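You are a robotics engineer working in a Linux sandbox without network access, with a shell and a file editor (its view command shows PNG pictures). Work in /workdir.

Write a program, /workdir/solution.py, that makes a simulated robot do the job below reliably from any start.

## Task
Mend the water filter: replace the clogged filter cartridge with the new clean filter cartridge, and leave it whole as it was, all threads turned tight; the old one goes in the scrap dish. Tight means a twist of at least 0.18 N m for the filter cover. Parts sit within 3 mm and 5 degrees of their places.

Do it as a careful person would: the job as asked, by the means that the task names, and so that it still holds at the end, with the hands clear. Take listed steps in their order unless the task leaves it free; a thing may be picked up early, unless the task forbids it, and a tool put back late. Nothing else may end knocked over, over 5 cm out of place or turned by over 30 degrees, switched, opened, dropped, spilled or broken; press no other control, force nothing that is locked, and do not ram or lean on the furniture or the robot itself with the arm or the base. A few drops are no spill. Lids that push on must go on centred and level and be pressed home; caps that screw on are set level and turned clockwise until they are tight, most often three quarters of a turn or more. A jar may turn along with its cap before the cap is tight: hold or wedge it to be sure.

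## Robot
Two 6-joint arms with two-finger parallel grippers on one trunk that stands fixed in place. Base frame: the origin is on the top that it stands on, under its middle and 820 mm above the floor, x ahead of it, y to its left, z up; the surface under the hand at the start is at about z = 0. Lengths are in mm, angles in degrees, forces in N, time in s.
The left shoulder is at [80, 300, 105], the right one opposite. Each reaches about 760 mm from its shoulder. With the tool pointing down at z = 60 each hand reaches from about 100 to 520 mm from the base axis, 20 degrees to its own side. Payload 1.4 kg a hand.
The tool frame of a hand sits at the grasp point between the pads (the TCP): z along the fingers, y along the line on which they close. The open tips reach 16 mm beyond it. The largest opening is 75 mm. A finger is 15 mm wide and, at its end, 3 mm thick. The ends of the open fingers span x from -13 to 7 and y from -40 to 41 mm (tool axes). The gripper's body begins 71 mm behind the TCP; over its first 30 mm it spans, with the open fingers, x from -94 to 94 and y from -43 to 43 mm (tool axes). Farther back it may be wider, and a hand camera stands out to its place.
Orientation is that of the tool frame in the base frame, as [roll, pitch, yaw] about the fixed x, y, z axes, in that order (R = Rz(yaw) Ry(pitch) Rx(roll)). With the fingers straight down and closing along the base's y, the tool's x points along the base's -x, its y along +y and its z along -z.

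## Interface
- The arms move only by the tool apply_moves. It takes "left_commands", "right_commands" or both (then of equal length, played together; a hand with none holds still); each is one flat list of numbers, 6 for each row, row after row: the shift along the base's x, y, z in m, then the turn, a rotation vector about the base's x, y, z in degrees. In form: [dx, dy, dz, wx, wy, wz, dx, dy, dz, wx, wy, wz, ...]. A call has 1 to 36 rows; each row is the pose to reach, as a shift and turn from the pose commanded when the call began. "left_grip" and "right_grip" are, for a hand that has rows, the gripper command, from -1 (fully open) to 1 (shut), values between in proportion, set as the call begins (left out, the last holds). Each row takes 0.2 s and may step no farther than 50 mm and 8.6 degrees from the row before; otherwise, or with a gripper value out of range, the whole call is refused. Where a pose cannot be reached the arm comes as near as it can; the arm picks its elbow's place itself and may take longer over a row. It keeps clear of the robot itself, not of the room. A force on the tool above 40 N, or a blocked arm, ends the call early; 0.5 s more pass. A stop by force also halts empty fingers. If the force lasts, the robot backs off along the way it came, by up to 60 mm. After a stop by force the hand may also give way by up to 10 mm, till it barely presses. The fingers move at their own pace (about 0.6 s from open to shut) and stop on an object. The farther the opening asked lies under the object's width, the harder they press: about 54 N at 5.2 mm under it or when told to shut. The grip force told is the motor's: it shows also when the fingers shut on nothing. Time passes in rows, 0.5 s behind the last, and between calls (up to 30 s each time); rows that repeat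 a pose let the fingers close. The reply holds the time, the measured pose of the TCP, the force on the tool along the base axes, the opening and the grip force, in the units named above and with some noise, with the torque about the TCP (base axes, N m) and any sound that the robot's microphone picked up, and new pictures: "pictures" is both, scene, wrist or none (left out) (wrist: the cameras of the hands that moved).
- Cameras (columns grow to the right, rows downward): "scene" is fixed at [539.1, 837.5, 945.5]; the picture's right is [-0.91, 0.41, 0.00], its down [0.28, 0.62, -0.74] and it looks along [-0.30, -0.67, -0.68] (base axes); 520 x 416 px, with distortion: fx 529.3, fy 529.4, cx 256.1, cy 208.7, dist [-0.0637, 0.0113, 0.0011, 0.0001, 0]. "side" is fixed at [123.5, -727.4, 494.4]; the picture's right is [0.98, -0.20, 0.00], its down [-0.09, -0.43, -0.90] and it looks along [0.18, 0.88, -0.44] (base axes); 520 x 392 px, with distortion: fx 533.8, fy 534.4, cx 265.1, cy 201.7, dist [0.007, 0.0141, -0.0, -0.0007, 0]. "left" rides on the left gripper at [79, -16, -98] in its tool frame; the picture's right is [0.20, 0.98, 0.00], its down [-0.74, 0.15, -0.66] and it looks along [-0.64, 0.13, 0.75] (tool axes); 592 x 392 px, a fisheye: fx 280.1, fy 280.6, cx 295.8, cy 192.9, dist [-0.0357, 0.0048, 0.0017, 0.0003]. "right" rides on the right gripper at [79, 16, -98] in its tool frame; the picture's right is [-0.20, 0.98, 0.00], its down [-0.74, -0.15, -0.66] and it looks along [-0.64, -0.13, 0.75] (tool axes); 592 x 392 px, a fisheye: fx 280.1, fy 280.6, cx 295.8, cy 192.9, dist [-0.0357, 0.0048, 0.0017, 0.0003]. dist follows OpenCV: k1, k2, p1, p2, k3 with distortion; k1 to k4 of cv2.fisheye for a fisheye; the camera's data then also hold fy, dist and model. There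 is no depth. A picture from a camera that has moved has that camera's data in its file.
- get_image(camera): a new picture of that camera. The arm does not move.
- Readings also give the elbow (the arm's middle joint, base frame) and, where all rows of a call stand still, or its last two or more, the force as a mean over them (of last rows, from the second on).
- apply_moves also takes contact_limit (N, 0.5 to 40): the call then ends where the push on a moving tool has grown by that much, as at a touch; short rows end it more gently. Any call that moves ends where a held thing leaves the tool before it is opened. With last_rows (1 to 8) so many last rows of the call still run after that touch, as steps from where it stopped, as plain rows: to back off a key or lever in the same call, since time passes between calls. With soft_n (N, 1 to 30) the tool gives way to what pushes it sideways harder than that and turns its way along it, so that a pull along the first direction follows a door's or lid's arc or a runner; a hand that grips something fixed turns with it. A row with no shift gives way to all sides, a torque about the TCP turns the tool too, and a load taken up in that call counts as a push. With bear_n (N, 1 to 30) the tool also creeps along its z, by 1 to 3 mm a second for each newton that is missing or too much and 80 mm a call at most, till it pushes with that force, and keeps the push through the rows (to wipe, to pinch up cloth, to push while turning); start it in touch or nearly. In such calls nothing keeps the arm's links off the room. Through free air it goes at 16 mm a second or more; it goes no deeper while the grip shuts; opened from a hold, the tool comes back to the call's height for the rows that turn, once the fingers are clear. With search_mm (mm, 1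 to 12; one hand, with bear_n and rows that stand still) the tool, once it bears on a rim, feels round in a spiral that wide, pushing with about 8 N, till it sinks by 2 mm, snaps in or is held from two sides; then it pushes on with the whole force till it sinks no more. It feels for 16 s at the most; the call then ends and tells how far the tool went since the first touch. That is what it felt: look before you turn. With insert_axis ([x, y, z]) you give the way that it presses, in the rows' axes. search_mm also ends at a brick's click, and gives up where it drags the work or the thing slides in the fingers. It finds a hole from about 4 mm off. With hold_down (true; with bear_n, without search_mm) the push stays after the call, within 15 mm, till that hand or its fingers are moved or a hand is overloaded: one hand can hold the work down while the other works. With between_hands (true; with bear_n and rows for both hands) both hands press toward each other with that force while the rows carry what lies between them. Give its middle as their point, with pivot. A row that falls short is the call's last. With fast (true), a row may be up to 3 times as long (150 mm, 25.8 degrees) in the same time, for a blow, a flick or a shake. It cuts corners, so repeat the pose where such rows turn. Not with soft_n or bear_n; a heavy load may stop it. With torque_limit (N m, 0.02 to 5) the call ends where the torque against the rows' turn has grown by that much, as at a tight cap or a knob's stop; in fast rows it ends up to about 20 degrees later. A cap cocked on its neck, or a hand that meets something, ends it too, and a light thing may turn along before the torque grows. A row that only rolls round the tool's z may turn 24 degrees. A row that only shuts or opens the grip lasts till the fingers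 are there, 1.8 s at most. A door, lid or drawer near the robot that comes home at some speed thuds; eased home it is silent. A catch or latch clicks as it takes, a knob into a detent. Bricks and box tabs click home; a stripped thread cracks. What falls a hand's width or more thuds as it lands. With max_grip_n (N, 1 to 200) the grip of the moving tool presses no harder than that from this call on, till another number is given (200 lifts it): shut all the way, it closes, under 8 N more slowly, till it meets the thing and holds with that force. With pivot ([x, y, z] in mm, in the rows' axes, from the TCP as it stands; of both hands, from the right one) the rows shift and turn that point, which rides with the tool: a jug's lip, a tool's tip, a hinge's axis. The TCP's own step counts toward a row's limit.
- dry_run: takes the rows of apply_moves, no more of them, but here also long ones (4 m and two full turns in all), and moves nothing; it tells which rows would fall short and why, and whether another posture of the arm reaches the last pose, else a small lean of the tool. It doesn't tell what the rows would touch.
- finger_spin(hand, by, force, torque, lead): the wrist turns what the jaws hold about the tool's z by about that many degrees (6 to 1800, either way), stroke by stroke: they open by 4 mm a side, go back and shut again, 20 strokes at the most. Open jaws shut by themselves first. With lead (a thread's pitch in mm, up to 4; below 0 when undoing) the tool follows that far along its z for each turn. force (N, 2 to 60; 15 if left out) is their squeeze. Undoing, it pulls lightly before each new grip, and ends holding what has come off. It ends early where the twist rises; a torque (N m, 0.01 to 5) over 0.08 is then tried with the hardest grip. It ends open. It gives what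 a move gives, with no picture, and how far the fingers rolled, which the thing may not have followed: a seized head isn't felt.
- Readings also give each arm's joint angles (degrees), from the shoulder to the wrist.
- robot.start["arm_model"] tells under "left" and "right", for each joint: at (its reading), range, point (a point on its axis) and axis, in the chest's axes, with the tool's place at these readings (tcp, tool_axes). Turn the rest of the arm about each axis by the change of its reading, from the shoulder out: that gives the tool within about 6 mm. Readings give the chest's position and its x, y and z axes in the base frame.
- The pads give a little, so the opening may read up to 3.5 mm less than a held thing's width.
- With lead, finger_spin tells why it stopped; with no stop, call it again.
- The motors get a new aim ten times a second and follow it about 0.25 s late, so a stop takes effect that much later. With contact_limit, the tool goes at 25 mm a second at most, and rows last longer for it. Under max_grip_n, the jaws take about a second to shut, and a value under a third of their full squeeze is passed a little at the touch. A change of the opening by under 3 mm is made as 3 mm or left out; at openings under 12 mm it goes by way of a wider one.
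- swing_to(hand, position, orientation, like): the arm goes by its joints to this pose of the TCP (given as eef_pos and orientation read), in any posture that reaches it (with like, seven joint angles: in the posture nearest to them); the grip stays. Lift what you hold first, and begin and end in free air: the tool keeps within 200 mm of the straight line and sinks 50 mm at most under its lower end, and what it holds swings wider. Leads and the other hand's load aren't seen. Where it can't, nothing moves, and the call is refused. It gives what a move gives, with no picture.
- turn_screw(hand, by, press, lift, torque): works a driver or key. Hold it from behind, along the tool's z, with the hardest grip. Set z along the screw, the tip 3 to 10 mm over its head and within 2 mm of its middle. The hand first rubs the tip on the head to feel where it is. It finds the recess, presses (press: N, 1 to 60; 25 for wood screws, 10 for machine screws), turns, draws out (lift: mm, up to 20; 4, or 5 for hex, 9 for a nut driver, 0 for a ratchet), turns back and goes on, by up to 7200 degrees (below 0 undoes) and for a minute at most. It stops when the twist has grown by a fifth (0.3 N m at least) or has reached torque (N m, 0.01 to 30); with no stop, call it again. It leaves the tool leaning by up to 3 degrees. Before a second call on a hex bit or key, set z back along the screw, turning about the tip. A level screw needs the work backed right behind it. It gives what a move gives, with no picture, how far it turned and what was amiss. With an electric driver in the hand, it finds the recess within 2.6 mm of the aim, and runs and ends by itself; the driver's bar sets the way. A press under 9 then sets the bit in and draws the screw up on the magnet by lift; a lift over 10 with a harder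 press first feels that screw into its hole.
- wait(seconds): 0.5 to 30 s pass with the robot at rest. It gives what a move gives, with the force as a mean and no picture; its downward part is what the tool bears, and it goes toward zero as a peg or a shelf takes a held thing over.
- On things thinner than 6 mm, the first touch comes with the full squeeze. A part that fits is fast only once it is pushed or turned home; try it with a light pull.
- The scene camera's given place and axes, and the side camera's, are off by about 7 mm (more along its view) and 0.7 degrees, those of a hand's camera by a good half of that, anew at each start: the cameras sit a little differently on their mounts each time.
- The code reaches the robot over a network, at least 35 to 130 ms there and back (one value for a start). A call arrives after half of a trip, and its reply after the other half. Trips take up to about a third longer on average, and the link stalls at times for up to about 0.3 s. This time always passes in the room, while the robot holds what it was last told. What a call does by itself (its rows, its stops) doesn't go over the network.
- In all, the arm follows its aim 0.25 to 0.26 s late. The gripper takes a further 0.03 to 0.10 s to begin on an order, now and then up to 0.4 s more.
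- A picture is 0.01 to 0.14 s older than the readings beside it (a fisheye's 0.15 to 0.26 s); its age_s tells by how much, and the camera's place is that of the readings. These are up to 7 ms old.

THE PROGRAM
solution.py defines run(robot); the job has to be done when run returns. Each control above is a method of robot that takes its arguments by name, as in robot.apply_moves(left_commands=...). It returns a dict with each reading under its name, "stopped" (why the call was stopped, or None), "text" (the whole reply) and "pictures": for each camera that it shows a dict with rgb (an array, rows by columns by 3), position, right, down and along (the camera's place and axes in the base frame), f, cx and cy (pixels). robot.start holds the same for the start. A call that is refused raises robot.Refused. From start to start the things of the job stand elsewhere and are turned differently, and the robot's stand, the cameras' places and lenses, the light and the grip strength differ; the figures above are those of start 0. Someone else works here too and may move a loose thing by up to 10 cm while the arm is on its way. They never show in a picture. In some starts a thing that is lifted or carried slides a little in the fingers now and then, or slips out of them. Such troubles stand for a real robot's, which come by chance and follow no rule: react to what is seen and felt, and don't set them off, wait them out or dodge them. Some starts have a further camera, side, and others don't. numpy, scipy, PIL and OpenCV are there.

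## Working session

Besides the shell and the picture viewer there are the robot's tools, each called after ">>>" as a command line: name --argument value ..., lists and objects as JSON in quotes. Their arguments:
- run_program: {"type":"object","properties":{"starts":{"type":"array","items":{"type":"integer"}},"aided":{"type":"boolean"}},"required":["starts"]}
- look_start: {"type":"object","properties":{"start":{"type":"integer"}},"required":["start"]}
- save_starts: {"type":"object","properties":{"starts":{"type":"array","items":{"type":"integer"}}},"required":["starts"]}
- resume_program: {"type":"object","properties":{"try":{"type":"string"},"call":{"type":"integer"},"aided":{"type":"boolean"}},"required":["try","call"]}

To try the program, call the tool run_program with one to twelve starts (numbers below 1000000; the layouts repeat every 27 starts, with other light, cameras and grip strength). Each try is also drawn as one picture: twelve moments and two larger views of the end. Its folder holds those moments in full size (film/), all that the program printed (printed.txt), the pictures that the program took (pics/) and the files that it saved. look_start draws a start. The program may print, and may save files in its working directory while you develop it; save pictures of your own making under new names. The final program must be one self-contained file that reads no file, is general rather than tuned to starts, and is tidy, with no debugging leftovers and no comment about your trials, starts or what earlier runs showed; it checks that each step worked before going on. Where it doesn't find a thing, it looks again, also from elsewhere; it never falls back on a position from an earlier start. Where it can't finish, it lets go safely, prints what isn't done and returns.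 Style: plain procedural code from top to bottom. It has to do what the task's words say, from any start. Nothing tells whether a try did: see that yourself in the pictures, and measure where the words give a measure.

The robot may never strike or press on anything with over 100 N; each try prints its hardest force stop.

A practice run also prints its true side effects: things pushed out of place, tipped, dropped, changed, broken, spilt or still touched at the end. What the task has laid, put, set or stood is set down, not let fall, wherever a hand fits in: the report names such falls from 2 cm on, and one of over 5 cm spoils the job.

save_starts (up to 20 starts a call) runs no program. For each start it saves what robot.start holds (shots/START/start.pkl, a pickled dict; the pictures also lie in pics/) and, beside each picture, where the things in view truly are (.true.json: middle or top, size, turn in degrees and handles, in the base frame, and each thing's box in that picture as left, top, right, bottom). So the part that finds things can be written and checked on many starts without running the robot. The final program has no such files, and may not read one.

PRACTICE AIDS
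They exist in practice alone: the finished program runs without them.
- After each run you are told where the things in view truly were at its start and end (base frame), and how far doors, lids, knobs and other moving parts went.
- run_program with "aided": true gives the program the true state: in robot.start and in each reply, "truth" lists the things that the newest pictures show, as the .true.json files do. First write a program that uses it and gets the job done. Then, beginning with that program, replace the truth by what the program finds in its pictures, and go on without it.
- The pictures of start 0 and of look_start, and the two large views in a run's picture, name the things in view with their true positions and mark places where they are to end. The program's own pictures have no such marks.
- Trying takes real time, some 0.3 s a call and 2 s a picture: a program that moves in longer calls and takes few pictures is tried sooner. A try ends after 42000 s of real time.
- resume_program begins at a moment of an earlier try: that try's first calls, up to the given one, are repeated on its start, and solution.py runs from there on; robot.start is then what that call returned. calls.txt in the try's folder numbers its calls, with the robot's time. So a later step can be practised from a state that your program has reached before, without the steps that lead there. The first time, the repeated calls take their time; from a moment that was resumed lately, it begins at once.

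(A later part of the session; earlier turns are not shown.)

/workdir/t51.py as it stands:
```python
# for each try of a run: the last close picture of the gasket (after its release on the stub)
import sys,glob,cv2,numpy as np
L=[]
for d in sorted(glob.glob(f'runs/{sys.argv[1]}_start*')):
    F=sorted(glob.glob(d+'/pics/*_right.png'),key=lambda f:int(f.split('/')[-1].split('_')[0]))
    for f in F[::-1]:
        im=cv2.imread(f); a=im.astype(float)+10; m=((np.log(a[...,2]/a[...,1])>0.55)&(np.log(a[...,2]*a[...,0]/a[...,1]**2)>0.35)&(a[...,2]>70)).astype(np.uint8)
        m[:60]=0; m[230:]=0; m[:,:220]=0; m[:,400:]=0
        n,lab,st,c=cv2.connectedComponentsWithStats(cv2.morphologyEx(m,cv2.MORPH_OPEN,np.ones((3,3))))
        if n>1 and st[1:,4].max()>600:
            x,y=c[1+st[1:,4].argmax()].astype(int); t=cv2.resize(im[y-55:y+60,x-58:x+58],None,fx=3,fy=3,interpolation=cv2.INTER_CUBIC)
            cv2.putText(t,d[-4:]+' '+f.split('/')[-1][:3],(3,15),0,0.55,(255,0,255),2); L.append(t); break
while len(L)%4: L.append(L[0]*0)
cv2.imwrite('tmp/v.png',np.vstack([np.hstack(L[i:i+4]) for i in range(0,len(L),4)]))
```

View /workdir/tmp/v.png

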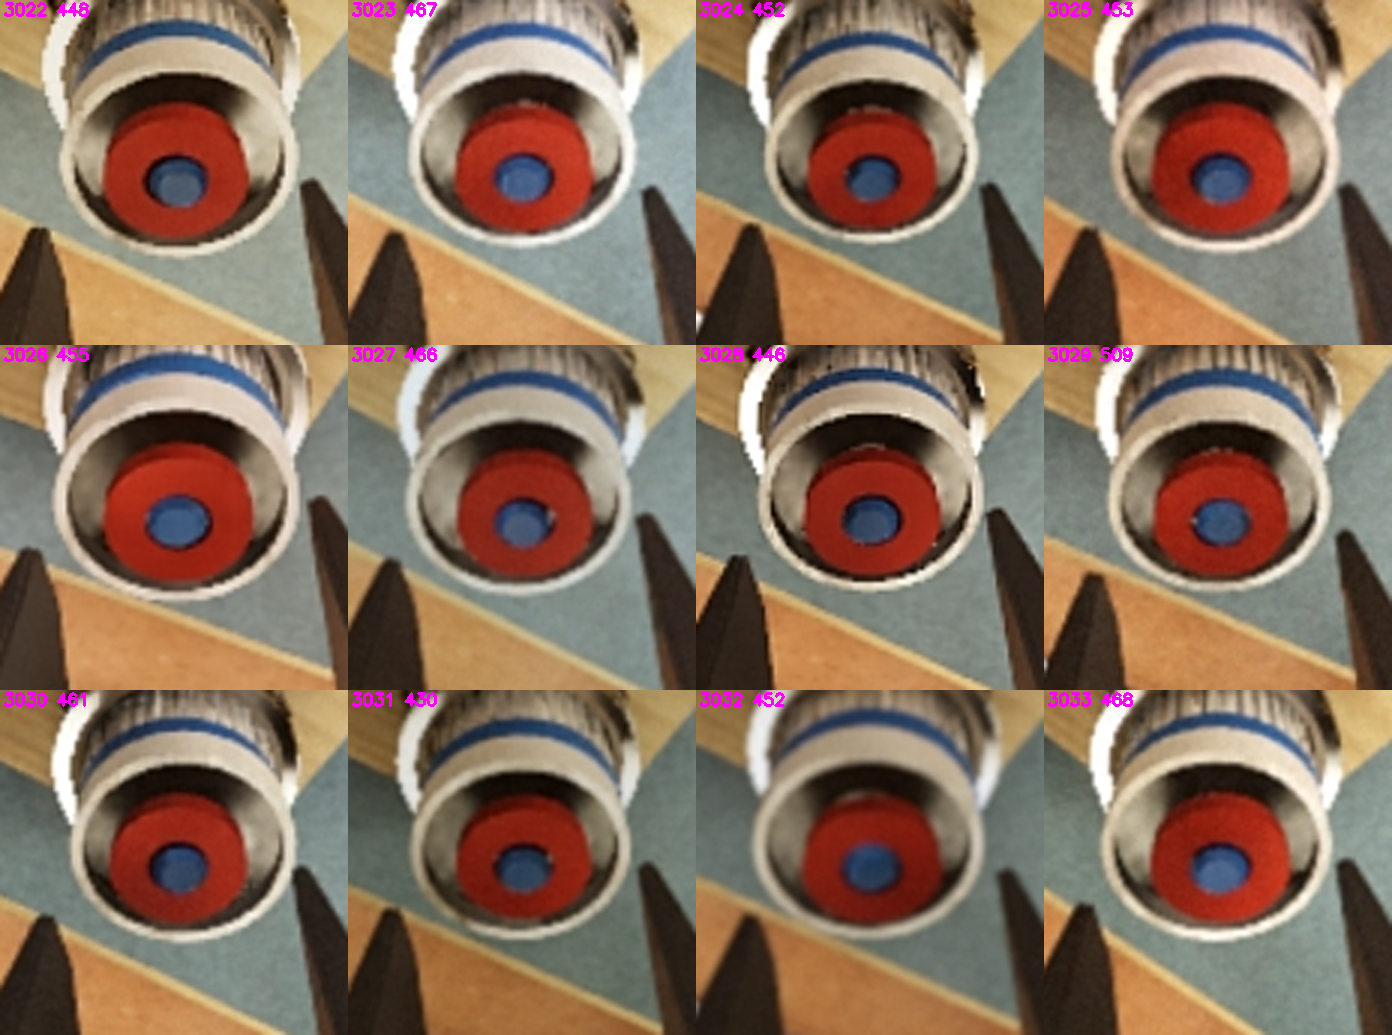

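>>> run_program --starts '[3034,3035,3036,3037,3038,3039,3040,3041,3042,3043,3044,3045]'

```text
start 3034: the program ran to its end; ended at 840 s after 527 calls; force stops 0; side effects: none; picture: runs/047_start3034/film.png
truly, at the start (base frame, mm): clean filter cartridge middle [361.0, -166.0, 50.0], turned -92.0 degrees; filter cover middle [315.0, -56.0, 88.0], turned -92.0 degrees; filter scrap top [283.0, 218.0, 16.0], turned -92.0 degrees; roller heater switch middle [478.0, 285.0, 28.0], turned to -0.0 degrees (shut 0.0, open 50.0); hair dryer switch middle [381.0, 412.0, 48.0], turned to -0.0 degrees (shut 0.0, open 50.0); hair dryer middle [363.0, 380.0, 36.0], turned -92.0 degrees; rechargeable cell middle [378.0, -383.0, 8.0], turned -72.0 degrees; curling wand cord middle [541.0, -305.0, 49.0]; roller heater lid middle [551.0, 357.0, 102.0], turned to -0.0 degrees (shut 0.0, open 95.0); scrap dish middle [283.0, 218.0, 22.0], turned -92.0 degrees; curling wand switch middle [273.0, -378.0, 44.0], turned to -0.0 degrees (shut 0.0, open 50.0); wax heat dial middle [445.0, 136.0, 40.0], turned to 0.0 degrees (shut 0.0, open 140.0); roller heater middle [552.0, 357.0, 35.0], turned -92.0 degrees; battery charger middle [515.0, -397.0, 14.0], turned -92.0 degrees; toothbrush charger middle [553.0, -258.0, 17.0], turned -92.0 degrees; hot roller middle [391.0, 469.0, 30.0], turned 88.0 degrees
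truly, at the end (base frame, mm): clean filter cartridge middle [315.0, -56.0, 68.0], turned -78.0 degrees; filter cover middle [315.0, -56.0, 88.0], turned 51.0 degrees; clogged filter cartridge middle [283.0, 214.0, 54.0], turned -57.0 degrees; filter scrap top [283.0, 217.0, 16.0], turned -92.0 degrees; hair dryer middle [363.0, 380.0, 36.0], turned -92.0 degrees; hair dryer switch middle [381.0, 412.0, 48.0], turned to -0.0 degrees (shut 0.0, open 50.0); curling wand switch middle [273.0, -378.0, 44.0], turned to -0.0 degrees (shut 0.0, open 50.0); hot roller middle [391.0, 469.0, 30.0], turned 88.0 degrees; curling wand middle [274.0, -478.0, 18.0], turned -92.0 degrees; rechargeable cell middle [378.0, -383.0, 8.0], turned -72.0 degrees; scrap dish middle [283.0, 217.0, 22.0], turned -92.0 degrees; roller heater lid middle [551.0, 357.0, 102.0], turned to -0.0 degrees (shut 0.0, open 95.0); roller heater switch middle [478.0, 285.0, 28.0], turned to -0.0 degrees (shut 0.0, open 50.0); cleaner start button middle [468.0, 556.0, 25.0], slid to -0.0 (shut 0.0, open 3.0); lavender oil bottle pump middle [379.0, -567.0, 157.0], slid to -0.0 (shut 0.0, open 14.0); roller heater middle [552.0, 357.0, 35.0], turned -92.0 degrees
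truly, parts that move: roller heater switch turns from 0 (shut) to 50 (open) degrees: -0 at the start, -0 to -0 on the way, -0 at the end; hair dryer switch turns from 0 (shut) to 50 (open) degrees: -0 at the start, -0 to -0 on the way, -0 at the end; roller heater lid turns from 0 (shut) to 95 (open) degrees: -0 at the start, -0 to -0 on the way, -0 at the end; curling wand switch turns from 0 (shut) to 50 (open) degrees: -0 at the start, -0 to -0 on the way, -0 at the end; wax heat dial turns from 0 (shut) to 140 (open) degrees: 0 at the start, 0 to 0 on the way, 0 at the end; nail lamp button slides from 0 (shut) to 3 (open) mm: -0 at the start, -0 to -0 on the way, -0 at the end; cleaner start button slides from 0 (shut) to 3 (open) mm: -0 at the start, -0 to -0 on the way, -0 at the end; ultrasonic cleaner lid turns from 0 (shut) to 100 (open) degrees: -0 at the start, -0 to -0 on the way, -0 at the end
Done: the new cartridge is in, the cover is tight, and the old cartridge is in the dish.

start 3035: the program ran to its end; ended at 903 s after 563 calls; force stops 0; side effects: none; picture: runs/047_start3035/film.png
truly, at the start (base frame, mm): clean filter cartridge middle [340.0, -211.0, 50.0], turned -97.0 degrees; filter cover middle [303.0, -98.0, 88.0], turned -97.0 degrees; filter scrap top [291.0, 177.0, 16.0], turned -97.0 degrees; hair dryer switch middle [404.0, 363.0, 48.0], turned to -0.0 degrees (shut 0.0, open 50.0); hair dryer middle [383.0, 332.0, 36.0], turned -97.0 degrees; roller heater switch middle [491.0, 229.0, 28.0], turned to -0.0 degrees (shut 0.0, open 50.0); curling wand cord middle [509.0, -363.0, 49.0]; hot roller middle [418.0, 419.0, 30.0], turned 83.0 degrees; nail lamp button middle [534.0, -193.0, 109.0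], slid to -0.0 (shut 0.0, open 3.0); toothbrush charger middle [524.0, -318.0, 17.0], turned -97.0 degrees; roller heater lid middle [569.0, 296.0, 102.0], turned to -0.0 degrees (shut 0.0, open 95.0); scrap dish middle [291.0, 177.0, 22.0], turned -97.0 degrees; rechargeable cell middle [341.0, -429.0, 8.0], turned -77.0 degrees; roller heater middle [570.0, 296.0, 35.0], turned -97.0 degrees; sprung minus contact middle [464.0, -452.0, 24.0], slid to -0.0 (shut 0.0, open 4.0); battery charger middle [476.0, -453.0, 14.0], turned -97.0 degrees
truly, at the end (base frame, mm): clean filter cartridge middle [302.0, -99.0, 68.0], turned -81.0 degrees; filter cover middle [303.0, -98.0, 88.0], turned 65.0 degrees; clogged filter cartridge middle [291.0, 179.0, 54.0], turned -56.0 degrees; filter scrap top [291.0, 177.0, 16.0], turned -97.0 degrees; hair dryer middle [383.0, 332.0, 36.0], turned -97.0 degrees; hair dryer switch middle [404.0, 363.0, 48.0], turned to -0.0 degrees (shut 0.0, open 50.0); hot roller middle [418.0, 419.0, 30.0], turned 83.0 degrees; curling wand switch middle [236.0, -416.0, 44.0], turned to -0.0 degrees (shut 0.0, open 50.0); water filter housing middle [303.0, -98.0, 38.0], turned -100.0 degrees; rechargeable cell middle [341.0, -429.0, 8.0], turned -77.0 degrees; curling wand middle [230.0, -516.0, 18.0], turned -97.0 degrees; cleaner start button middle [501.0, 500.0, 25.0], slid to -0.0 (shut 0.0, open 3.0); scrap dish middle [291.0, 177.0, 22.0], turned -97.0 degrees; roller heater lid middle [569.0, 296.0, 102.0], turned to -0.0 degrees (shut 0.0, open 95.0); roller heater switch middle [491.0, 229.0, 28.0], turned to -0.0 degrees (shut 0.0, open 50.0); water filter work board middle [306.0, -26.0, 15.0], turned -97.0 degrees
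truly, parts that move: hair dryer switch turns from 0 (shut) to 50 (open) degrees: -0 at the start, -0 to -0 on the way, -0 at the end; roller heater switch turns from 0 (shut) to 50 (open) degrees: -0 at the start, -0 to -0 on the way, -0 at the end; nail lamp button slides from 0 (shut) to 3 (open) mm: -0 at the start, -0 to -0 on the way, -0 at the end; roller heater lid turns from 0 (shut) to 95 (open) degrees: -0 at the start, -0 to -0 on the way, -0 at the end; sprung minus contact slides from 0 (shut) to 4 (open) mm: -0 at the start, -0 to -0 on the way, -0 at the end; curling wand switch turns from 0 (shut) to 50 (open) degrees: -0 at the start, -0 to -0 on the way, -0 at the end; cleaner start button slides from 0 (shut) to 3 (open) mm: -0 at the start, -0 to -0 on the way, -0 at the end; ultrasonic cleaner lid turns from 0 (shut) to 100 (open) degrees: -0 at the start, -0 to -0 on the way, -0 at the end
Done: the new cartridge is in, the cover is tight, and the old cartridge is in the dish.

start 3036: the program ran to its end; ended at 809 s after 504 calls; force stops 0; side effects: none; picture: runs/047_start3036/film.png
truly, at the start (base frame, mm): clean filter cartridge middle [284.0, -162.0, 50.0], turned -93.0 degrees; filter cover middle [240.0, -51.0, 88.0], turned -93.0 degrees; filter scrap top [210.0, 222.0, 16.0], turned -93.0 degrees; curling wand cord middle [463.0, -302.0, 49.0]; roller heater switch middle [406.0, 288.0, 28.0], turned to -0.0 degrees (shut 0.0, open 50.0); roller heater lid middle [480.0, 359.0, 102.0], turned to -0.0 degrees (shut 0.0, open 95.0); toothbrush charger middle [475.0, -256.0, 17.0], turned -93.0 degrees; sprung minus contact middle [423.0, -394.0, 24.0], slid to -0.0 (shut 0.0, open 4.0); roller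 heater middle [480.0, 359.0, 35.0], turned -93.0 degrees; battery charger middle [436.0, -394.0, 14.0], turned -93.0 degrees; rechargeable cell middle [299.0, -379.0, 8.0], turned -73.0 degrees; hair dryer switch middle [311.0, 416.0, 48.0], turned to -0.0 degrees (shut 0.0, open 50.0); battery charger cord middle [560.0, -349.0, 86.0]; nail lamp button middle [476.0, -131.0, 109.0], slid to -0.0 (shut 0.0, open 3.0); wax heat dial middle [372.0, 139.0, 40.0], turned to 0.0 degrees (shut 0.0, open 140.0); wax warmer middle [459.0, 135.0, 38.0], turned -93.0 degrees
truly, at the end (base frame, mm): clean filter cartridge middle [239.0, -52.0, 68.0], turned -76.0 degrees; filter cover middle [240.0, -51.0, 88.0], turned 118.0 degrees; clogged filter cartridge middle [208.0, 224.0, 54.0], turned -45.0 degrees; filter scrap top [210.0, 222.0, 16.0], turned -93.0 degrees; hair dryer switch middle [311.0, 416.0, 48.0], turned to -0.0 degrees (shut 0.0, open 50.0); curling wand switch middle [194.0, -372.0, 44.0], turned to -0.0 degrees (shut 0.0, open 50.0); hair dryer middle [292.0, 384.0, 36.0], turned -93.0 degrees; hot roller middle [321.0, 472.0, 30.0], turned 87.0 degrees; roller heater lid middle [480.0, 359.0, 102.0], turned to -0.0 degrees (shut 0.0, open 95.0); rechargeable cell middle [299.0, -379.0, 8.0], turned -73.0 degrees; curling wand middle [194.0, -473.0, 18.0], turned -93.0 degrees; roller heater switch middle [406.0, 288.0, 28.0], turned to -0.0 degrees (shut 0.0, open 50.0); roller heater middle [480.0, 359.0, 35.0], turned -93.0 degrees; curling wand cord middle [463.0, -302.0, 49.0]; cleaner start button middle [399.0, 559.0, 25.0], slid to -0.0 (shut 0.0, open 3.0); sprung minus contact middle [423.0, -394.0, 24.0], slid to -0.0 (shut 0.0, open 4.0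)
truly, parts that move: roller heater switch turns from 0 (shut) to 50 (open) degrees: -0 at the start, -0 to -0 on the way, -0 at the end; roller heater lid turns from 0 (shut) to 95 (open) degrees: -0 at the start, -0 to -0 on the way, -0 at the end; sprung minus contact slides from 0 (shut) to 4 (open) mm: -0 at the start, -0 to -0 on the way, -0 at the end; hair dryer switch turns from 0 (shut) to 50 (open) degrees: -0 at the start, -0 to -0 on the way, -0 at the end; nail lamp button slides from 0 (shut) to 3 (open) mm: -0 at the start, -0 to -0 on the way, -0 at the end; wax heat dial turns from 0 (shut) to 140 (open) degrees: 0 at the start, 0 to 0 on the way, 0 at the end; curling wand switch turns from 0 (shut) to 50 (open) degrees: -0 at the start, -0 to -0 on the way, -0 at the end; cleaner start button slides from 0 (shut) to 3 (open) mm: -0 at the start, -0 to -0 on the way, -0 at the end
Done: the new cartridge is in, the cover is tight, and the old cartridge is in the dish.

start 3037: the program ran to its end; ended at 840 s after 520 calls; force stops 0; side effects: none; picture: runs/047_start3037/film.png
truly, at the start (base frame, mm): clean filter cartridge middle [353.0, -151.0, 50.0], turned -89.0 degrees; filter cover middle [302.0, -43.0, 88.0], turned -89.0 degrees; filter scrap top [255.0, 228.0, 16.0], turned -89.0 degrees; roller heater switch middle [447.0, 306.0, 28.0], turned to -0.0 degrees (shut 0.0, open 50.0); rechargeable cell middle [381.0, -366.0, 8.0], turned -69.0 degrees; roller heater lid middle [516.0, 381.0, 102.0], turned to -0.0 degrees (shut 0.0, open 95.0); wax heat dial middle [422.0, 155.0, 40.0], turned to 0.0 degrees (shut 0.0, open 140.0); hair dryer switch middle [344.0, 427.0, 48.0], turned to -0.0 degrees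 (shut 0.0, open 50.0); curling wand cord middle [539.0, -280.0, 49.0]; curling wand switch middle [276.0, -366.0, 44.0], turned to -0.0 degrees (shut 0.0, open 50.0); sprung minus contact middle [505.0, -374.0, 24.0], slid to -0.0 (shut 0.0, open 4.0); hair dryer middle [327.0, 394.0, 36.0], turned -89.0 degrees; roller heater middle [517.0, 381.0, 35.0], turned -89.0 degrees; battery charger middle [518.0, -374.0, 14.0], turned -89.0 degrees; scrap dish middle [255.0, 228.0, 22.0], turned -89.0 degrees; wax warmer middle [509.0, 156.0, 38.0], turned -89.0 degrees
truly, at the end (base frame, mm): clean filter cartridge middle [302.0, -44.0, 68.0], turned -73.0 degrees; filter cover middle [302.0, -43.0, 88.0], turned 47.0 degrees; clogged filter cartridge middle [258.0, 231.0, 54.0], turned -52.0 degrees; filter scrap top [255.0, 228.0, 16.0], turned -89.0 degrees; hair dryer switch middle [344.0, 427.0, 48.0], turned to -0.0 degrees (shut 0.0, open 50.0); hair dryer middle [327.0, 394.0, 36.0], turned -89.0 degrees; curling wand switch middle [276.0, -366.0, 44.0], turned to -0.0 degrees (shut 0.0, open 50.0); hot roller middle [350.0, 485.0, 30.0], turned 91.0 degrees; roller heater lid middle [516.0, 381.0, 102.0], turned to -0.0 degrees (shut 0.0, open 95.0); roller heater switch middle [447.0, 306.0, 28.0], turned to -0.0 degrees (shut 0.0, open 50.0); curling wand middle [282.0, -466.0, 18.0], turned -89.0 degrees; rechargeable cell middle [381.0, -366.0, 8.0], turned -69.0 degrees; scrap dish middle [255.0, 228.0, 22.0], turned -89.0 degrees; roller heater middle [517.0, 381.0, 35.0], turned -89.0 degrees; cleaner start button middle [423.0, 575.0, 25.0], slid to -0.0 (shut 0.0, open 3.0); water filter housing middle [302.0, -43.0, 38.0], turned -92.0 degrees
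truly, parts that move: roller heater switch turns from 0 (shut) to 50 (open) degrees: -0 at the start, -0 to -0 on the way, -0 at the end; roller heater lid turns from 0 (shut) to 95 (open) degrees: -0 at the start, -0 to -0 on the way, -0 at the end; wax heat dial turns from 0 (shut) to 140 (open) degrees: 0 at the start, 0 to 0 on the way, 0 at the end; hair dryer switch turns from 0 (shut) to 50 (open) degrees: -0 at the start, -0 to -0 on the way, -0 at the end; curling wand switch turns from 0 (shut) to 50 (open) degrees: -0 at the start, -0 to -0 on the way, -0 at the end; sprung minus contact slides from 0 (shut) to 4 (open) mm: -0 at the start, -0 to -0 on the way, -0 at the end; nail lamp button slides from 0 (shut) to 3 (open) mm: -0 at the start, -0 to -0 on the way, -0 at the end; cleaner start button slides from 0 (shut) to 3 (open) mm: -0 at the start, -0 to -0 on the way, -0 at the end
Done: the new cartridge is in, the cover is tight, and the old cartridge is in the dish.

start 3038: the program ran to its end; ended at 858 s after 551 calls; force stops 0; side effects: none; picture: runs/047_start3038/film.png
truly, at the start (base frame, mm): clean filter cartridge middle [354.0, -168.0, 50.0], turned -87.0 degrees; filter cover middle [298.0, -63.0, 88.0], turned -87.0 degrees; filter scrap top [239.0, 206.0, 16.0], turned -87.0 degrees; roller heater switch middle [426.0, 292.0, 28.0], turned to -0.0 degrees (shut 0.0, open 50.0); roller heater lid middle [492.0, 371.0, 102.0], turned to -0.0 degrees (shut 0.0, open 95.0); rechargeable cell middle [392.0, -382.0, 8.0], turned -67.0 degrees; roller heater middle [492.0, 371.0, 35.0], turned -87.0 degrees; hair dryer switch middle [317.0, 409.0, 48.0], turned to -0.0 degrees (shut 0.0, open 50.0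); curling wand switch middle [287.0, -387.0, 44.0], turned to -0.0 degrees (shut 0.0, open 50.0); curling wand cord middle [546.0, -288.0, 49.0]; wax heat dial middle [408.0, 141.0, 40.0], turned to 0.0 degrees (shut 0.0, open 140.0); hair dryer middle [302.0, 375.0, 36.0], turned -87.0 degrees; battery charger middle [530.0, -383.0, 14.0], turned -87.0 degrees; wax warmer middle [496.0, 146.0, 38.0], turned -87.0 degrees; toothbrush charger middle [554.0, -241.0, 17.0], turned -87.0 degrees; curling wand middle [298.0, -487.0, 18.0], turned -87.0 degrees
truly, at the end (base frame, mm): clean filter cartridge middle [297.0, -64.0, 68.0], turned -67.0 degrees; filter cover middle [298.0, -63.0, 88.0], turned 77.0 degrees; clogged filter cartridge middle [238.0, 207.0, 54.0], turned -59.0 degrees; filter scrap top [239.0, 206.0, 16.0], turned -87.0 degrees; hair dryer switch middle [317.0, 409.0, 48.0], turned to -0.0 degrees (shut 0.0, open 50.0); hair dryer middle [302.0, 375.0, 36.0], turned -87.0 degrees; curling wand switch middle [287.0, -387.0, 44.0], turned to -0.0 degrees (shut 0.0, open 50.0); hot roller middle [321.0, 467.0, 30.0], turned 93.0 degrees; roller heater lid middle [492.0, 371.0, 102.0], turned to -0.0 degrees (shut 0.0, open 95.0); roller heater switch middle [426.0, 292.0, 28.0], turned to -0.0 degrees (shut 0.0, open 50.0); curling wand middle [298.0, -487.0, 18.0], turned -87.0 degrees; rechargeable cell middle [392.0, -382.0, 8.0], turned -67.0 degrees; roller heater middle [492.0, 371.0, 35.0], turned -87.0 degrees; cleaner start button middle [390.0, 561.0, 25.0], slid to -0.0 (shut 0.0, open 3.0); scrap dish middle [239.0, 206.0, 22.0], turned -87.0 degrees; water filter housing middle [298.0, -63.0, 38.0], turned -90.0 degrees
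truly, parts that move: roller heater switch turns from 0 (shut) to 50 (open) degrees: -0 at the start, -0 to -0 on the way, -0 at the end; roller heater lid turns from 0 (shut) to 95 (open) degrees: -0 at the start, -0 to -0 on the way, -0 at the end; hair dryer switch turns from 0 (shut) to 50 (open) degrees: -0 at the start, -0 to -0 on the way, -0 at the end; curling wand switch turns from 0 (shut) to 50 (open) degrees: -0 at the start, -0 to -0 on the way, -0 at the end; wax heat dial turns from 0 (shut) to 140 (open) degrees: 0 at the start, 0 to 0 on the way, 0 at the end; nail lamp button slides from 0 (shut) to 3 (open) mm: -0 at the start, -0 to -0 on the way, -0 at the end; cleaner start button slides from 0 (shut) to 3 (open) mm: -0 at the start, -0 to -0 on the way, -0 at the end; ultrasonic cleaner lid turns from 0 (shut) to 100 (open) degrees: -0 at the start, -0 to -0 on the way, -0 at the end
Done: the new cartridge is in, the cover is tight, and the old cartridge is in the dish.

start 3039: the program ran to its end; ended at 834 s after 535 calls; force stops 0; side effects: none; picture: runs/047_start3039/film.png
truly, at the start (base frame, mm): clean filter cartridge middle [370.0, -144.0, 50.0], turned -87.0 degrees; filter cover middle [314.0, -39.0, 88.0], turned -87.0 degrees; filter scrap top [257.0, 231.0, 16.0], turned -87.0 degrees; roller heater switch middle [445.0, 316.0, 28.0], turned to -0.0 degrees (shut 0.0, open 50.0); rechargeable cell middle [407.0, -358.0, 8.0], turned -67.0 degrees; curling wand switch middle [302.0, -363.0, 44.0], turned to -0.0 degrees (shut 0.0, open 50.0); wax heat dial middle [426.0, 165.0, 40.0], turned to 0.0 degrees (shut 0.0, open 140.0); roller heater lid middle [511.0, 394.0, 102.0], turned to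 -0.0 degrees (shut 0.0, open 95.0); hair dryer switch middle [337.0, 433.0, 48.0], turned to -0.0 degrees (shut 0.0, open 50.0); roller heater middle [511.0, 394.0, 35.0], turned -87.0 degrees; hair dryer middle [321.0, 399.0, 36.0], turned -87.0 degrees; sprung minus contact middle [532.0, -361.0, 24.0], slid to -0.0 (shut 0.0, open 4.0); scrap dish middle [257.0, 231.0, 22.0], turned -87.0 degrees; curling wand cord middle [562.0, -265.0, 49.0]; wax warmer middle [514.0, 169.0, 38.0], turned -87.0 degrees; curling wand middle [312.0, -462.0, 18.0], turned -87.0 degrees
truly, at the end (base frame, mm): clean filter cartridge middle [315.0, -39.0, 68.0], turned -73.0 degrees; filter cover middle [314.0, -39.0, 88.0], turned 75.0 degrees; clogged filter cartridge middle [254.0, 234.0, 54.0], turned -47.0 degrees; filter scrap top [257.0, 231.0, 16.0], turned -87.0 degrees; hair dryer switch middle [337.0, 433.0, 48.0], turned to -0.0 degrees (shut 0.0, open 50.0); hair dryer middle [321.0, 399.0, 36.0], turned -87.0 degrees; curling wand switch middle [302.0, -363.0, 44.0], turned to -0.0 degrees (shut 0.0, open 50.0); hot roller middle [341.0, 490.0, 30.0], turned 93.0 degrees; roller heater lid middle [511.0, 394.0, 102.0], turned to -0.0 degrees (shut 0.0, open 95.0); roller heater switch middle [445.0, 316.0, 28.0], turned to -0.0 degrees (shut 0.0, open 50.0); curling wand middle [312.0, -462.0, 18.0], turned -87.0 degrees; scrap dish middle [257.0, 231.0, 22.0], turned -87.0 degrees; rechargeable cell middle [407.0, -358.0, 8.0], turned -67.0 degrees; roller heater middle [511.0, 394.0, 35.0], turned -87.0 degrees; cleaner start button middle [410.0, 584.0, 25.0], slid to -0.0 (shut 0.0, open 3.0); water filter housing middle [314.0, -39.0, 38.0], turned -90.0 degrees
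truly, parts that move: roller heater switch turns from 0 (shut) to 50 (open) degrees: -0 at the start, -0 to -0 on the way, -0 at the end; curling wand switch turns from 0 (shut) to 50 (open) degrees: -0 at the start, -0 to -0 on the way, -0 at the end; wax heat dial turns from 0 (shut) to 140 (open) degrees: 0 at the start, 0 to 0 on the way, 0 at the end; roller heater lid turns from 0 (shut) to 95 (open) degrees: -0 at the start, -0 to -0 on the way, -0 at the end; hair dryer switch turns from 0 (shut) to 50 (open) degrees: -0 at the start, -0 to -0 on the way, -0 at the end; sprung minus contact slides from 0 (shut) to 4 (open) mm: -0 at the start, -0 to -0 on the way, -0 at the end; lavender oil bottle pump slides from 0 (shut) to 14 (open) mm: -0 at the start, -0 to -0 on the way, -0 at the end; cleaner start button slides from 0 (shut) to 3 (open) mm: -0 at the start, -0 to -0 on the way, -0 at the end
Done: the new cartridge is in, the cover is tight, and the old cartridge is in the dish.

start 3040: the program ran to its end; ended at 856 s after 527 calls; force stops 0; side effects: none; picture: runs/047_start3040/film.png
truly, at the start (base frame, mm): clean filter cartridge middle [344.0, -207.0, 50.0], turned -96.0 degrees; filter cover middle [306.0, -94.0, 88.0], turned -96.0 degrees; filter scrap top [293.0, 181.0, 16.0], turned -96.0 degrees; hair dryer switch middle [404.0, 368.0, 48.0], turned to -0.0 degrees (shut 0.0, open 50.0); hair dryer middle [383.0, 337.0, 36.0], turned -96.0 degrees; roller heater switch middle [492.0, 235.0, 28.0], turned to -0.0 degrees (shut 0.0, open 50.0); curling wand cord middle [514.0, -358.0, 49.0]; hot roller middle [418.0, 424.0, 30.0], turned 84.0 degrees; toothbrush charger middle [529.0, -312.0, 17.0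], turned -96.0 degrees; roller heater lid middle [570.0, 302.0, 102.0], turned to -0.0 degrees (shut 0.0, open 95.0); scrap dish middle [293.0, 181.0, 22.0], turned -96.0 degrees; rechargeable cell middle [346.0, -425.0, 8.0], turned -76.0 degrees; roller heater middle [570.0, 302.0, 35.0], turned -96.0 degrees; sprung minus contact middle [469.0, -447.0, 24.0], slid to -0.0 (shut 0.0, open 4.0); battery charger middle [482.0, -448.0, 14.0], turned -96.0 degrees; curling wand switch middle [242.0, -412.0, 44.0], turned to -0.0 degrees (shut 0.0, open 50.0)
truly, at the end (base frame, mm): clean filter cartridge middle [306.0, -95.0, 68.0], turned -80.0 degrees; filter cover middle [306.0, -94.0, 88.0], turned 69.0 degrees; clogged filter cartridge middle [291.0, 180.0, 54.0], turned -58.0 degrees; filter scrap top [293.0, 181.0, 16.0], turned -96.0 degrees; hair dryer middle [383.0, 337.0, 36.0], turned -96.0 degrees; hair dryer switch middle [404.0, 368.0, 48.0], turned to -0.0 degrees (shut 0.0, open 50.0); curling wand switch middle [242.0, -412.0, 44.0], turned to -0.0 degrees (shut 0.0, open 50.0); hot roller middle [418.0, 424.0, 30.0], turned 84.0 degrees; curling wand middle [236.0, -512.0, 18.0], turned -96.0 degrees; rechargeable cell middle [346.0, -425.0, 8.0], turned -76.0 degrees; water filter housing middle [306.0, -94.0, 38.0], turned -99.0 degrees; cleaner start button middle [501.0, 505.0, 25.0], slid to -0.0 (shut 0.0, open 3.0); scrap dish middle [293.0, 181.0, 22.0], turned -96.0 degrees; roller heater lid middle [570.0, 302.0, 102.0], turned to -0.0 degrees (shut 0.0, open 95.0); roller heater switch middle [492.0, 235.0, 28.0], turned to -0.0 degrees (shut 0.0, open 50.0); curling wand cord middle [514.0, -358.0, 49.0]
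truly, parts that move: hair dryer switch turns from 0 (shut) to 50 (open) degrees: -0 at the start, -0 to -0 on the way, -0 at the end; roller heater switch turns from 0 (shut) to 50 (open) degrees: -0 at the start, -0 to -0 on the way, -0 at the end; roller heater lid turns from 0 (shut) to 95 (open) degrees: -0 at the start, -0 to -0 on the way, -0 at the end; sprung minus contact slides from 0 (shut) to 4 (open) mm: -0 at the start, -0 to -0 on the way, -0 at the end; curling wand switch turns from 0 (shut) to 50 (open) degrees: -0 at the start, -0 to -0 on the way, -0 at the end; cleaner start button slides from 0 (shut) to 3 (open) mm: -0 at the start, -0 to -0 on the way, -0 at the end; ultrasonic cleaner lid turns from 0 (shut) to 100 (open) degrees: -0 at the start, -0 to -0 on the way, -0 at the end; nail lamp button slides from 0 (shut) to 3 (open) mm: -0 at the start, -0 to -0 on the way, -0 at the end
Done: the new cartridge is in, the cover is tight, and the old cartridge is in the dish.

start 3041: the program ran to its end; ended at 831 s after 524 calls; force stops 0; side effects: none; picture: runs/047_start3041/film.png
truly, at the start (base frame, mm): clean filter cartridge middle [349.0, -206.0, 50.0], turned -94.0 degrees; filter cover middle [307.0, -95.0, 88.0], turned -94.0 degrees; filter scrap top [282.0, 179.0, 16.0], turned -94.0 degrees; hair dryer switch middle [385.0, 371.0, 48.0], turned to -0.0 degrees (shut 0.0, open 50.0); hair dryer middle [366.0, 339.0, 36.0], turned -94.0 degrees; roller heater switch middle [479.0, 242.0, 28.0], turned to -0.0 degrees (shut 0.0, open 50.0); roller heater lid middle [553.0, 312.0, 102.0], turned to -0.0 degrees (shut 0.0, open 95.0); curling wand cord middle [525.0, -349.0, 49.0]; hot roller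 middle [396.0, 427.0, 30.0], turned 86.0 degrees; rechargeable cell middle [360.0, -423.0, 8.0], turned -74.0 degrees; toothbrush charger middle [538.0, -304.0, 17.0], turned -94.0 degrees; roller heater middle [554.0, 312.0, 35.0], turned -94.0 degrees; nail lamp button middle [542.0, -179.0, 109.0], slid to -0.0 (shut 0.0, open 3.0); scrap dish middle [282.0, 179.0, 22.0], turned -94.0 degrees; sprung minus contact middle [484.0, -440.0, 24.0], slid to -0.0 (shut 0.0, open 4.0); curling wand switch middle [255.0, -415.0, 44.0], turned to -0.0 degrees (shut 0.0, open 50.0)
truly, at the end (base frame, mm): clean filter cartridge middle [306.0, -95.0, 68.0], turned -77.0 degrees; filter cover middle [307.0, -95.0, 88.0], turned 73.0 degrees; clogged filter cartridge middle [282.0, 179.0, 54.0], turned -65.0 degrees; filter scrap top [282.0, 179.0, 16.0], turned -94.0 degrees; hair dryer middle [366.0, 339.0, 36.0], turned -94.0 degrees; hair dryer switch middle [385.0, 371.0, 48.0], turned to -0.0 degrees (shut 0.0, open 50.0); hot roller middle [396.0, 427.0, 30.0], turned 86.0 degrees; curling wand switch middle [255.0, -415.0, 44.0], turned to -0.0 degrees (shut 0.0, open 50.0); rechargeable cell middle [360.0, -423.0, 8.0], turned -74.0 degrees; curling wand middle [254.0, -515.0, 18.0], turned -94.0 degrees; water filter housing middle [307.0, -95.0, 38.0], turned -97.0 degrees; cleaner start button middle [476.0, 512.0, 25.0], slid to -0.0 (shut 0.0, open 3.0); roller heater lid middle [553.0, 312.0, 102.0], turned to -0.0 degrees (shut 0.0, open 95.0); scrap dish middle [282.0, 179.0, 22.0], turned -94.0 degrees; roller heater switch middle [479.0, 242.0, 28.0], turned to -0.0 degrees (shut 0.0, open 50.0); roller heater middle [554.0, 312.0, 35.0], turned -94.0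 degrees
truly, parts that move: hair dryer switch turns from 0 (shut) to 50 (open) degrees: -0 at the start, -0 to -0 on the way, -0 at the end; roller heater switch turns from 0 (shut) to 50 (open) degrees: -0 at the start, -0 to -0 on the way, -0 at the end; roller heater lid turns from 0 (shut) to 95 (open) degrees: -0 at the start, -0 to -0 on the way, -0 at the end; nail lamp button slides from 0 (shut) to 3 (open) mm: -0 at the start, -0 to -0 on the way, -0 at the end; sprung minus contact slides from 0 (shut) to 4 (open) mm: -0 at the start, -0 to -0 on the way, -0 at the end; curling wand switch turns from 0 (shut) to 50 (open) degrees: -0 at the start, -0 to -0 on the way, -0 at the end; cleaner start button slides from 0 (shut) to 3 (open) mm: -0 at the start, -0 to -0 on the way, -0 at the end; ultrasonic cleaner lid turns from 0 (shut) to 100 (open) degrees: -0 at the start, -0 to -0 on the way, -0 at the end
Done: the new cartridge is in, the cover is tight, and the old cartridge is in the dish.

start 3042: the program ran to its end; ended at 815 s after 519 calls; force stops 0; side effects: none; picture: runs/047_start3042/film.png
truly, at the start (base frame, mm): clean filter cartridge middle [343.0, -208.0, 50.0], turned -96.0 degrees; filter cover middle [304.0, -96.0, 88.0], turned -96.0 degrees; filter scrap top [289.0, 179.0, 16.0], turned -96.0 degrees; hair dryer switch middle [399.0, 367.0, 48.0], turned to -0.0 degrees (shut 0.0, open 50.0); hair dryer middle [378.0, 336.0, 36.0], turned -96.0 degrees; roller heater switch middle [488.0, 234.0, 28.0], turned to -0.0 degrees (shut 0.0, open 50.0); curling wand cord middle [513.0, -358.0, 49.0]; hot roller middle [412.0, 423.0, 30.0], turned 84.0 degrees; roller heater lid middle [565.0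, 302.0, 102.0], turned to -0.0 degrees (shut 0.0, open 95.0); toothbrush charger middle [528.0, -313.0, 17.0], turned -96.0 degrees; nail lamp button middle [536.0, -188.0, 109.0], slid to -0.0 (shut 0.0, open 3.0); rechargeable cell middle [346.0, -426.0, 8.0], turned -76.0 degrees; scrap dish middle [289.0, 179.0, 22.0], turned -96.0 degrees; roller heater middle [565.0, 302.0, 35.0], turned -96.0 degrees; sprung minus contact middle [469.0, -447.0, 24.0], slid to -0.0 (shut 0.0, open 4.0); battery charger middle [482.0, -449.0, 14.0], turned -96.0 degrees
truly, at the end (base frame, mm): clean filter cartridge middle [303.0, -97.0, 68.0], turned -78.0 degrees; filter cover middle [304.0, -96.0, 88.0], turned 80.0 degrees; clogged filter cartridge middle [288.0, 180.0, 54.0], turned -56.0 degrees; filter scrap top [289.0, 179.0, 16.0], turned -96.0 degrees; hair dryer middle [378.0, 336.0, 36.0], turned -96.0 degrees; hair dryer switch middle [399.0, 367.0, 48.0], turned to -0.0 degrees (shut 0.0, open 50.0); curling wand switch middle [241.0, -414.0, 44.0], turned to -0.0 degrees (shut 0.0, open 50.0); hot roller middle [412.0, 423.0, 30.0], turned 84.0 degrees; water filter housing middle [304.0, -96.0, 38.0], turned -99.0 degrees; rechargeable cell middle [346.0, -426.0, 8.0], turned -76.0 degrees; curling wand middle [236.0, -514.0, 18.0], turned -96.0 degrees; cleaner start button middle [495.0, 505.0, 25.0], slid to -0.0 (shut 0.0, open 3.0); scrap dish middle [289.0, 179.0, 22.0], turned -96.0 degrees; roller heater lid middle [565.0, 302.0, 102.0], turned to -0.0 degrees (shut 0.0, open 95.0); roller heater switch middle [488.0, 234.0, 28.0], turned to -0.0 degrees (shut 0.0, open 50.0); nail lamp button middle [536.0, -188.0, 109.0], slid to -0.0 (shut 0.0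, open 3.0)
truly, parts that move: hair dryer switch turns from 0 (shut) to 50 (open) degrees: -0 at the start, -0 to -0 on the way, -0 at the end; roller heater switch turns from 0 (shut) to 50 (open) degrees: -0 at the start, -0 to -0 on the way, -0 at the end; roller heater lid turns from 0 (shut) to 95 (open) degrees: -0 at the start, -0 to -0 on the way, -0 at the end; nail lamp button slides from 0 (shut) to 3 (open) mm: -0 at the start, -0 to -0 on the way, -0 at the end; sprung minus contact slides from 0 (shut) to 4 (open) mm: -0 at the start, -0 to -0 on the way, -0 at the end; curling wand switch turns from 0 (shut) to 50 (open) degrees: -0 at the start, -0 to -0 on the way, -0 at the end; cleaner start button slides from 0 (shut) to 3 (open) mm: -0 at the start, -0 to -0 on the way, -0 at the end; ultrasonic cleaner lid turns from 0 (shut) to 100 (open) degrees: -0 at the start, -0 to -0 on the way, -0 at the end
Done: the new cartridge is in, the cover is tight, and the old cartridge is in the dish.

start 3043: the program ran to its end; ended at 817 s after 522 calls; force stops 0; side effects: none; picture: runs/047_start3043/film.png
truly, at the start (base frame, mm): clean filter cartridge middle [339.0, -199.0, 50.0], turned -92.0 degrees; filter cover middle [292.0, -90.0, 88.0], turned -92.0 degrees; filter scrap top [257.0, 183.0, 16.0], turned -92.0 degrees; roller heater switch middle [451.0, 253.0, 28.0], turned to -0.0 degrees (shut 0.0, open 50.0); hair dryer switch middle [353.0, 379.0, 48.0], turned to -0.0 degrees (shut 0.0, open 50.0); roller heater lid middle [523.0, 326.0, 102.0], turned to -0.0 degrees (shut 0.0, open 95.0); hair dryer middle [335.0, 346.0, 36.0], turned -92.0 degrees; curling wand cord middle [520.0, -336.0, 49.0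]; roller heater middle [524.0, 326.0, 35.0], turned -92.0 degrees; hot roller middle [362.0, 435.0, 30.0], turned 88.0 degrees; rechargeable cell middle [358.0, -416.0, 8.0], turned -72.0 degrees; toothbrush charger middle [531.0, -290.0, 17.0], turned -92.0 degrees; nail lamp button middle [530.0, -165.0, 109.0], slid to -0.0 (shut 0.0, open 3.0); sprung minus contact middle [482.0, -429.0, 24.0], slid to -0.0 (shut 0.0, open 4.0); battery charger middle [495.0, -429.0, 14.0], turned -92.0 degrees; curling wand switch middle [253.0, -412.0, 44.0], turned to -0.0 degrees (shut 0.0, open 50.0)
truly, at the end (base frame, mm): clean filter cartridge middle [291.0, -91.0, 68.0], turned -75.0 degrees; filter cover middle [292.0, -90.0, 88.0], turned 70.0 degrees; clogged filter cartridge middle [258.0, 183.0, 54.0], turned -55.0 degrees; filter scrap top [257.0, 183.0, 16.0], turned -92.0 degrees; hair dryer switch middle [353.0, 379.0, 48.0], turned to -0.0 degrees (shut 0.0, open 50.0); hair dryer middle [335.0, 346.0, 36.0], turned -92.0 degrees; hot roller middle [362.0, 435.0, 30.0], turned 88.0 degrees; curling wand switch middle [253.0, -412.0, 44.0], turned to -0.0 degrees (shut 0.0, open 50.0); roller heater lid middle [523.0, 326.0, 102.0], turned to -0.0 degrees (shut 0.0, open 95.0); rechargeable cell middle [358.0, -416.0, 8.0], turned -72.0 degrees; curling wand middle [255.0, -512.0, 18.0], turned -92.0 degrees; cleaner start button middle [439.0, 523.0, 25.0], slid to -0.0 (shut 0.0, open 3.0); roller heater switch middle [451.0, 253.0, 28.0], turned to -0.0 degrees (shut 0.0, open 50.0); water filter housing middle [292.0, -90.0, 38.0], turned -95.0 degrees; scrap dish middle [257.0, 183.0, 22.0], turned -92.0 degrees; roller heater middle [524.0, 326.0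, 35.0], turned -92.0 degrees
truly, parts that move: roller heater switch turns from 0 (shut) to 50 (open) degrees: -0 at the start, -0 to -0 on the way, -0 at the end; hair dryer switch turns from 0 (shut) to 50 (open) degrees: -0 at the start, -0 to -0 on the way, -0 at the end; roller heater lid turns from 0 (shut) to 95 (open) degrees: -0 at the start, -0 to -0 on the way, -0 at the end; nail lamp button slides from 0 (shut) to 3 (open) mm: -0 at the start, -0 to -0 on the way, -0 at the end; sprung minus contact slides from 0 (shut) to 4 (open) mm: -0 at the start, -0 to -0 on the way, -0 at the end; curling wand switch turns from 0 (shut) to 50 (open) degrees: -0 at the start, -0 to -0 on the way, -0 at the end; cleaner start button slides from 0 (shut) to 3 (open) mm: -0 at the start, -0 to -0 on the way, -0 at the end; ultrasonic cleaner lid turns from 0 (shut) to 100 (open) degrees: -0 at the start, -0 to -0 on the way, -0 at the end
Done: the new cartridge is in, the cover is tight, and the old cartridge is in the dish.

start 3044: the program ran to its end; ended at 846 s after 552 calls; force stops 0; side effects: none; picture: runs/047_start3044/film.png
truly, at the start (base frame, mm): clean filter cartridge middle [359.0, -177.0, 50.0], turned -90.0 degrees; filter cover middle [310.0, -69.0, 88.0], turned -90.0 degrees; filter scrap top [267.0, 203.0, 16.0], turned -90.0 degrees; roller heater switch middle [460.0, 278.0, 28.0], turned to -0.0 degrees (shut 0.0, open 50.0); hair dryer switch middle [358.0, 401.0, 48.0], turned to -0.0 degrees (shut 0.0, open 50.0); roller heater lid middle [529.0, 353.0, 102.0], turned to -0.0 degrees (shut 0.0, open 95.0); hair dryer middle [341.0, 368.0, 36.0], turned -90.0 degrees; rechargeable cell middle [385.0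, -393.0, 8.0], turned -70.0 degrees; curling wand cord middle [544.0, -309.0, 49.0]; roller heater middle [530.0, 353.0, 35.0], turned -90.0 degrees; curling wand switch middle [279.0, -392.0, 44.0], turned to -0.0 degrees (shut 0.0, open 50.0); wax heat dial middle [432.0, 128.0, 40.0], turned to 0.0 degrees (shut 0.0, open 140.0); scrap dish middle [267.0, 203.0, 22.0], turned -90.0 degrees; hot roller middle [365.0, 458.0, 30.0], turned 90.0 degrees; toothbrush charger middle [554.0, -262.0, 17.0], turned -90.0 degrees; battery charger middle [522.0, -402.0, 14.0], turned -90.0 degrees
truly, at the end (base frame, mm): clean filter cartridge middle [309.0, -70.0, 68.0], turned -74.0 degrees; filter cover middle [310.0, -69.0, 88.0], turned 74.0 degrees; clogged filter cartridge middle [263.0, 203.0, 54.0], turned -60.0 degrees; filter scrap top [267.0, 203.0, 16.0], turned -90.0 degrees; hair dryer switch middle [358.0, 401.0, 48.0], turned to -0.0 degrees (shut 0.0, open 50.0); hair dryer middle [341.0, 368.0, 36.0], turned -90.0 degrees; hot roller middle [365.0, 458.0, 30.0], turned 90.0 degrees; curling wand switch middle [279.0, -392.0, 44.0], turned to -0.0 degrees (shut 0.0, open 50.0); roller heater lid middle [529.0, 353.0, 102.0], turned to -0.0 degrees (shut 0.0, open 95.0); roller heater switch middle [460.0, 278.0, 28.0], turned to -0.0 degrees (shut 0.0, open 50.0); curling wand middle [284.0, -492.0, 18.0], turned -90.0 degrees; rechargeable cell middle [385.0, -393.0, 8.0], turned -70.0 degrees; cleaner start button middle [439.0, 548.0, 25.0], slid to -0.0 (shut 0.0, open 3.0); water filter housing middle [310.0, -69.0, 38.0], turned -93.0 degrees; scrap dish middle [267.0, 203.0, 22.0], turned -90.0 degrees; roller heater middle [530.0, 353.0, 35.0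], turned -90.0 degrees
truly, parts that move: roller heater switch turns from 0 (shut) to 50 (open) degrees: -0 at the start, -0 to -0 on the way, -0 at the end; hair dryer switch turns from 0 (shut) to 50 (open) degrees: -0 at the start, -0 to -0 on the way, -0 at the end; roller heater lid turns from 0 (shut) to 95 (open) degrees: -0 at the start, -0 to -0 on the way, -0 at the end; curling wand switch turns from 0 (shut) to 50 (open) degrees: -0 at the start, -0 to -0 on the way, -0 at the end; wax heat dial turns from 0 (shut) to 140 (open) degrees: 0 at the start, 0 to 0 on the way, 0 at the end; nail lamp button slides from 0 (shut) to 3 (open) mm: -0 at the start, -0 to -0 on the way, -0 at the end; cleaner start button slides from 0 (shut) to 3 (open) mm: -0 at the start, -0 to -0 on the way, -0 at the end; ultrasonic cleaner lid turns from 0 (shut) to 100 (open) degrees: -0 at the start, -0 to -0 on the way, -0 at the end
Done: the new cartridge is in, the cover is tight, and the old cartridge is in the dish.

start 3045: the program ran to its end; ended at 809 s after 513 calls; force stops 0; side effects: none; picture: runs/047_start3045/film.png
truly, at the start (base frame, mm): clean filter cartridge middle [340.0, -240.0, 50.0], turned -96.0 degrees; filter cover middle [302.0, -128.0, 88.0], turned -96.0 degrees; filter scrap top [290.0, 148.0, 16.0], turned -96.0 degrees; hair dryer switch middle [402.0, 334.0, 48.0], turned to -0.0 degrees (shut 0.0, open 50.0); hair dryer middle [381.0, 303.0, 36.0], turned -96.0 degrees; hot roller middle [415.0, 390.0, 30.0], turned 84.0 degrees; nail lamp button middle [533.0, -222.0, 109.0], slid to -0.0 (shut 0.0, open 3.0); roller heater switch middle [489.0, 201.0, 28.0], turned to -0.0 degrees (shut 0.0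, open 50.0); curling wand cord middle [509.0, -392.0, 49.0]; roller heater lid middle [567.0, 267.0, 102.0], turned to -0.0 degrees (shut 0.0, open 95.0); toothbrush charger middle [524.0, -347.0, 17.0], turned -96.0 degrees; roller heater middle [568.0, 267.0, 35.0], turned -96.0 degrees; scrap dish middle [290.0, 148.0, 22.0], turned -96.0 degrees; nail lamp middle [519.0, -165.0, 53.0], turned -96.0 degrees; rechargeable cell middle [341.0, -458.0, 8.0], turned -76.0 degrees; water filter housing middle [302.0, -128.0, 38.0], turned -96.0 degrees
truly, at the end (base frame, mm): clean filter cartridge middle [301.0, -128.0, 68.0], turned -78.0 degrees; filter cover middle [302.0, -128.0, 88.0], turned 76.0 degrees; clogged filter cartridge middle [288.0, 145.0, 54.0], turned -55.0 degrees; filter scrap top [290.0, 147.0, 16.0], turned -96.0 degrees; hair dryer middle [381.0, 303.0, 36.0], turned -96.0 degrees; hair dryer switch middle [402.0, 334.0, 48.0], turned to -0.0 degrees (shut 0.0, open 50.0); hot roller middle [415.0, 390.0, 30.0], turned 84.0 degrees; water filter housing middle [302.0, -128.0, 38.0], turned -99.0 degrees; curling wand switch middle [236.0, -445.0, 44.0], turned to -0.0 degrees (shut 0.0, open 50.0); cleaner start button middle [499.0, 471.0, 25.0], slid to -0.0 (shut 0.0, open 3.0); rechargeable cell middle [341.0, -458.0, 8.0], turned -76.0 degrees; nail lamp button middle [533.0, -222.0, 109.0], slid to -0.0 (shut 0.0, open 3.0); water filter work board middle [305.0, -56.0, 15.0], turned -96.0 degrees; curling wand middle [230.0, -545.0, 18.0], turned -96.0 degrees; roller heater lid middle [567.0, 267.0, 102.0], turned to -0.0 degrees (shut 0.0, open 95.0); scrap dish middle [290.0, 147.0, 22.0], turned -96.0 degrees
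truly, parts that move: hair dryer switch turns from 0 (shut) to 50 (open) degrees: -0 at the start, -0 to -0 on the way, -0 at the end; nail lamp button slides from 0 (shut) to 3 (open) mm: -0 at the start, -0 to -0 on the way, -0 at the end; roller heater switch turns from 0 (shut) to 50 (open) degrees: -0 at the start, -0 to -0 on the way, -0 at the end; roller heater lid turns from 0 (shut) to 95 (open) degrees: -0 at the start, -0 to -0 on the way, -0 at the end; sprung minus contact slides from 0 (shut) to 4 (open) mm: -0 at the start, -0 to -0 on the way, -0 at the end; curling wand switch turns from 0 (shut) to 50 (open) degrees: -0 at the start, -0 to -0 on the way, -0 at the end; cleaner start button slides from 0 (shut) to 3 (open) mm: -0 at the start, -0 to -0 on the way, -0 at the end; ultrasonic cleaner lid turns from 0 (shut) to 100 (open) degrees: -0 at the start, -0 to -0 on the way, -0 at the end
Done: the new cartridge is in, the cover is tight, and the old cartridge is in the dish.
```

```bash
cd /workdir && python3 t51.py 047 && cmp solution.py runs/047_start3045/solution.py && echo same; grep -n "say(\|open(\|pickle\|truth\|print(" solution.py; grep -h "twist " runs/045_start30*/log.txt | awk '{print $NF}' | tr -d ']' | tr '\n' ' '
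```

```text
same
1291:            print(f"The {name} slipped out of the fingers.")
1437:        print(f"The {WORK['held']} slipped out of the fingers.")
1439:        print(f"No free place was reached for the {WORK['held']}, so it is let down where it is.")
1449:        print("The hand could not be drawn all the way back.")
1470:        print("Done: the new cartridge is in, the cover is tight, and the old cartridge is in the dish.")
1473:        print(f"Stopped: {trouble}. Not done: {', '.join(undone)}.")
0.05 0.26 0.54 0.09 0.39 0.63 0.02 0.34 0.56 0.05 0.3 0.34 0.46 0.64 0.17 0.4 0.59 0.06 0.33 0.58 0.26 0.45 0.55 0.03 0.35 0.6 0.18 0.38 0.56 0.07 0.1 0.05 0.1 0.08 0.06 0.09 0.08 0.27 0.61 
```

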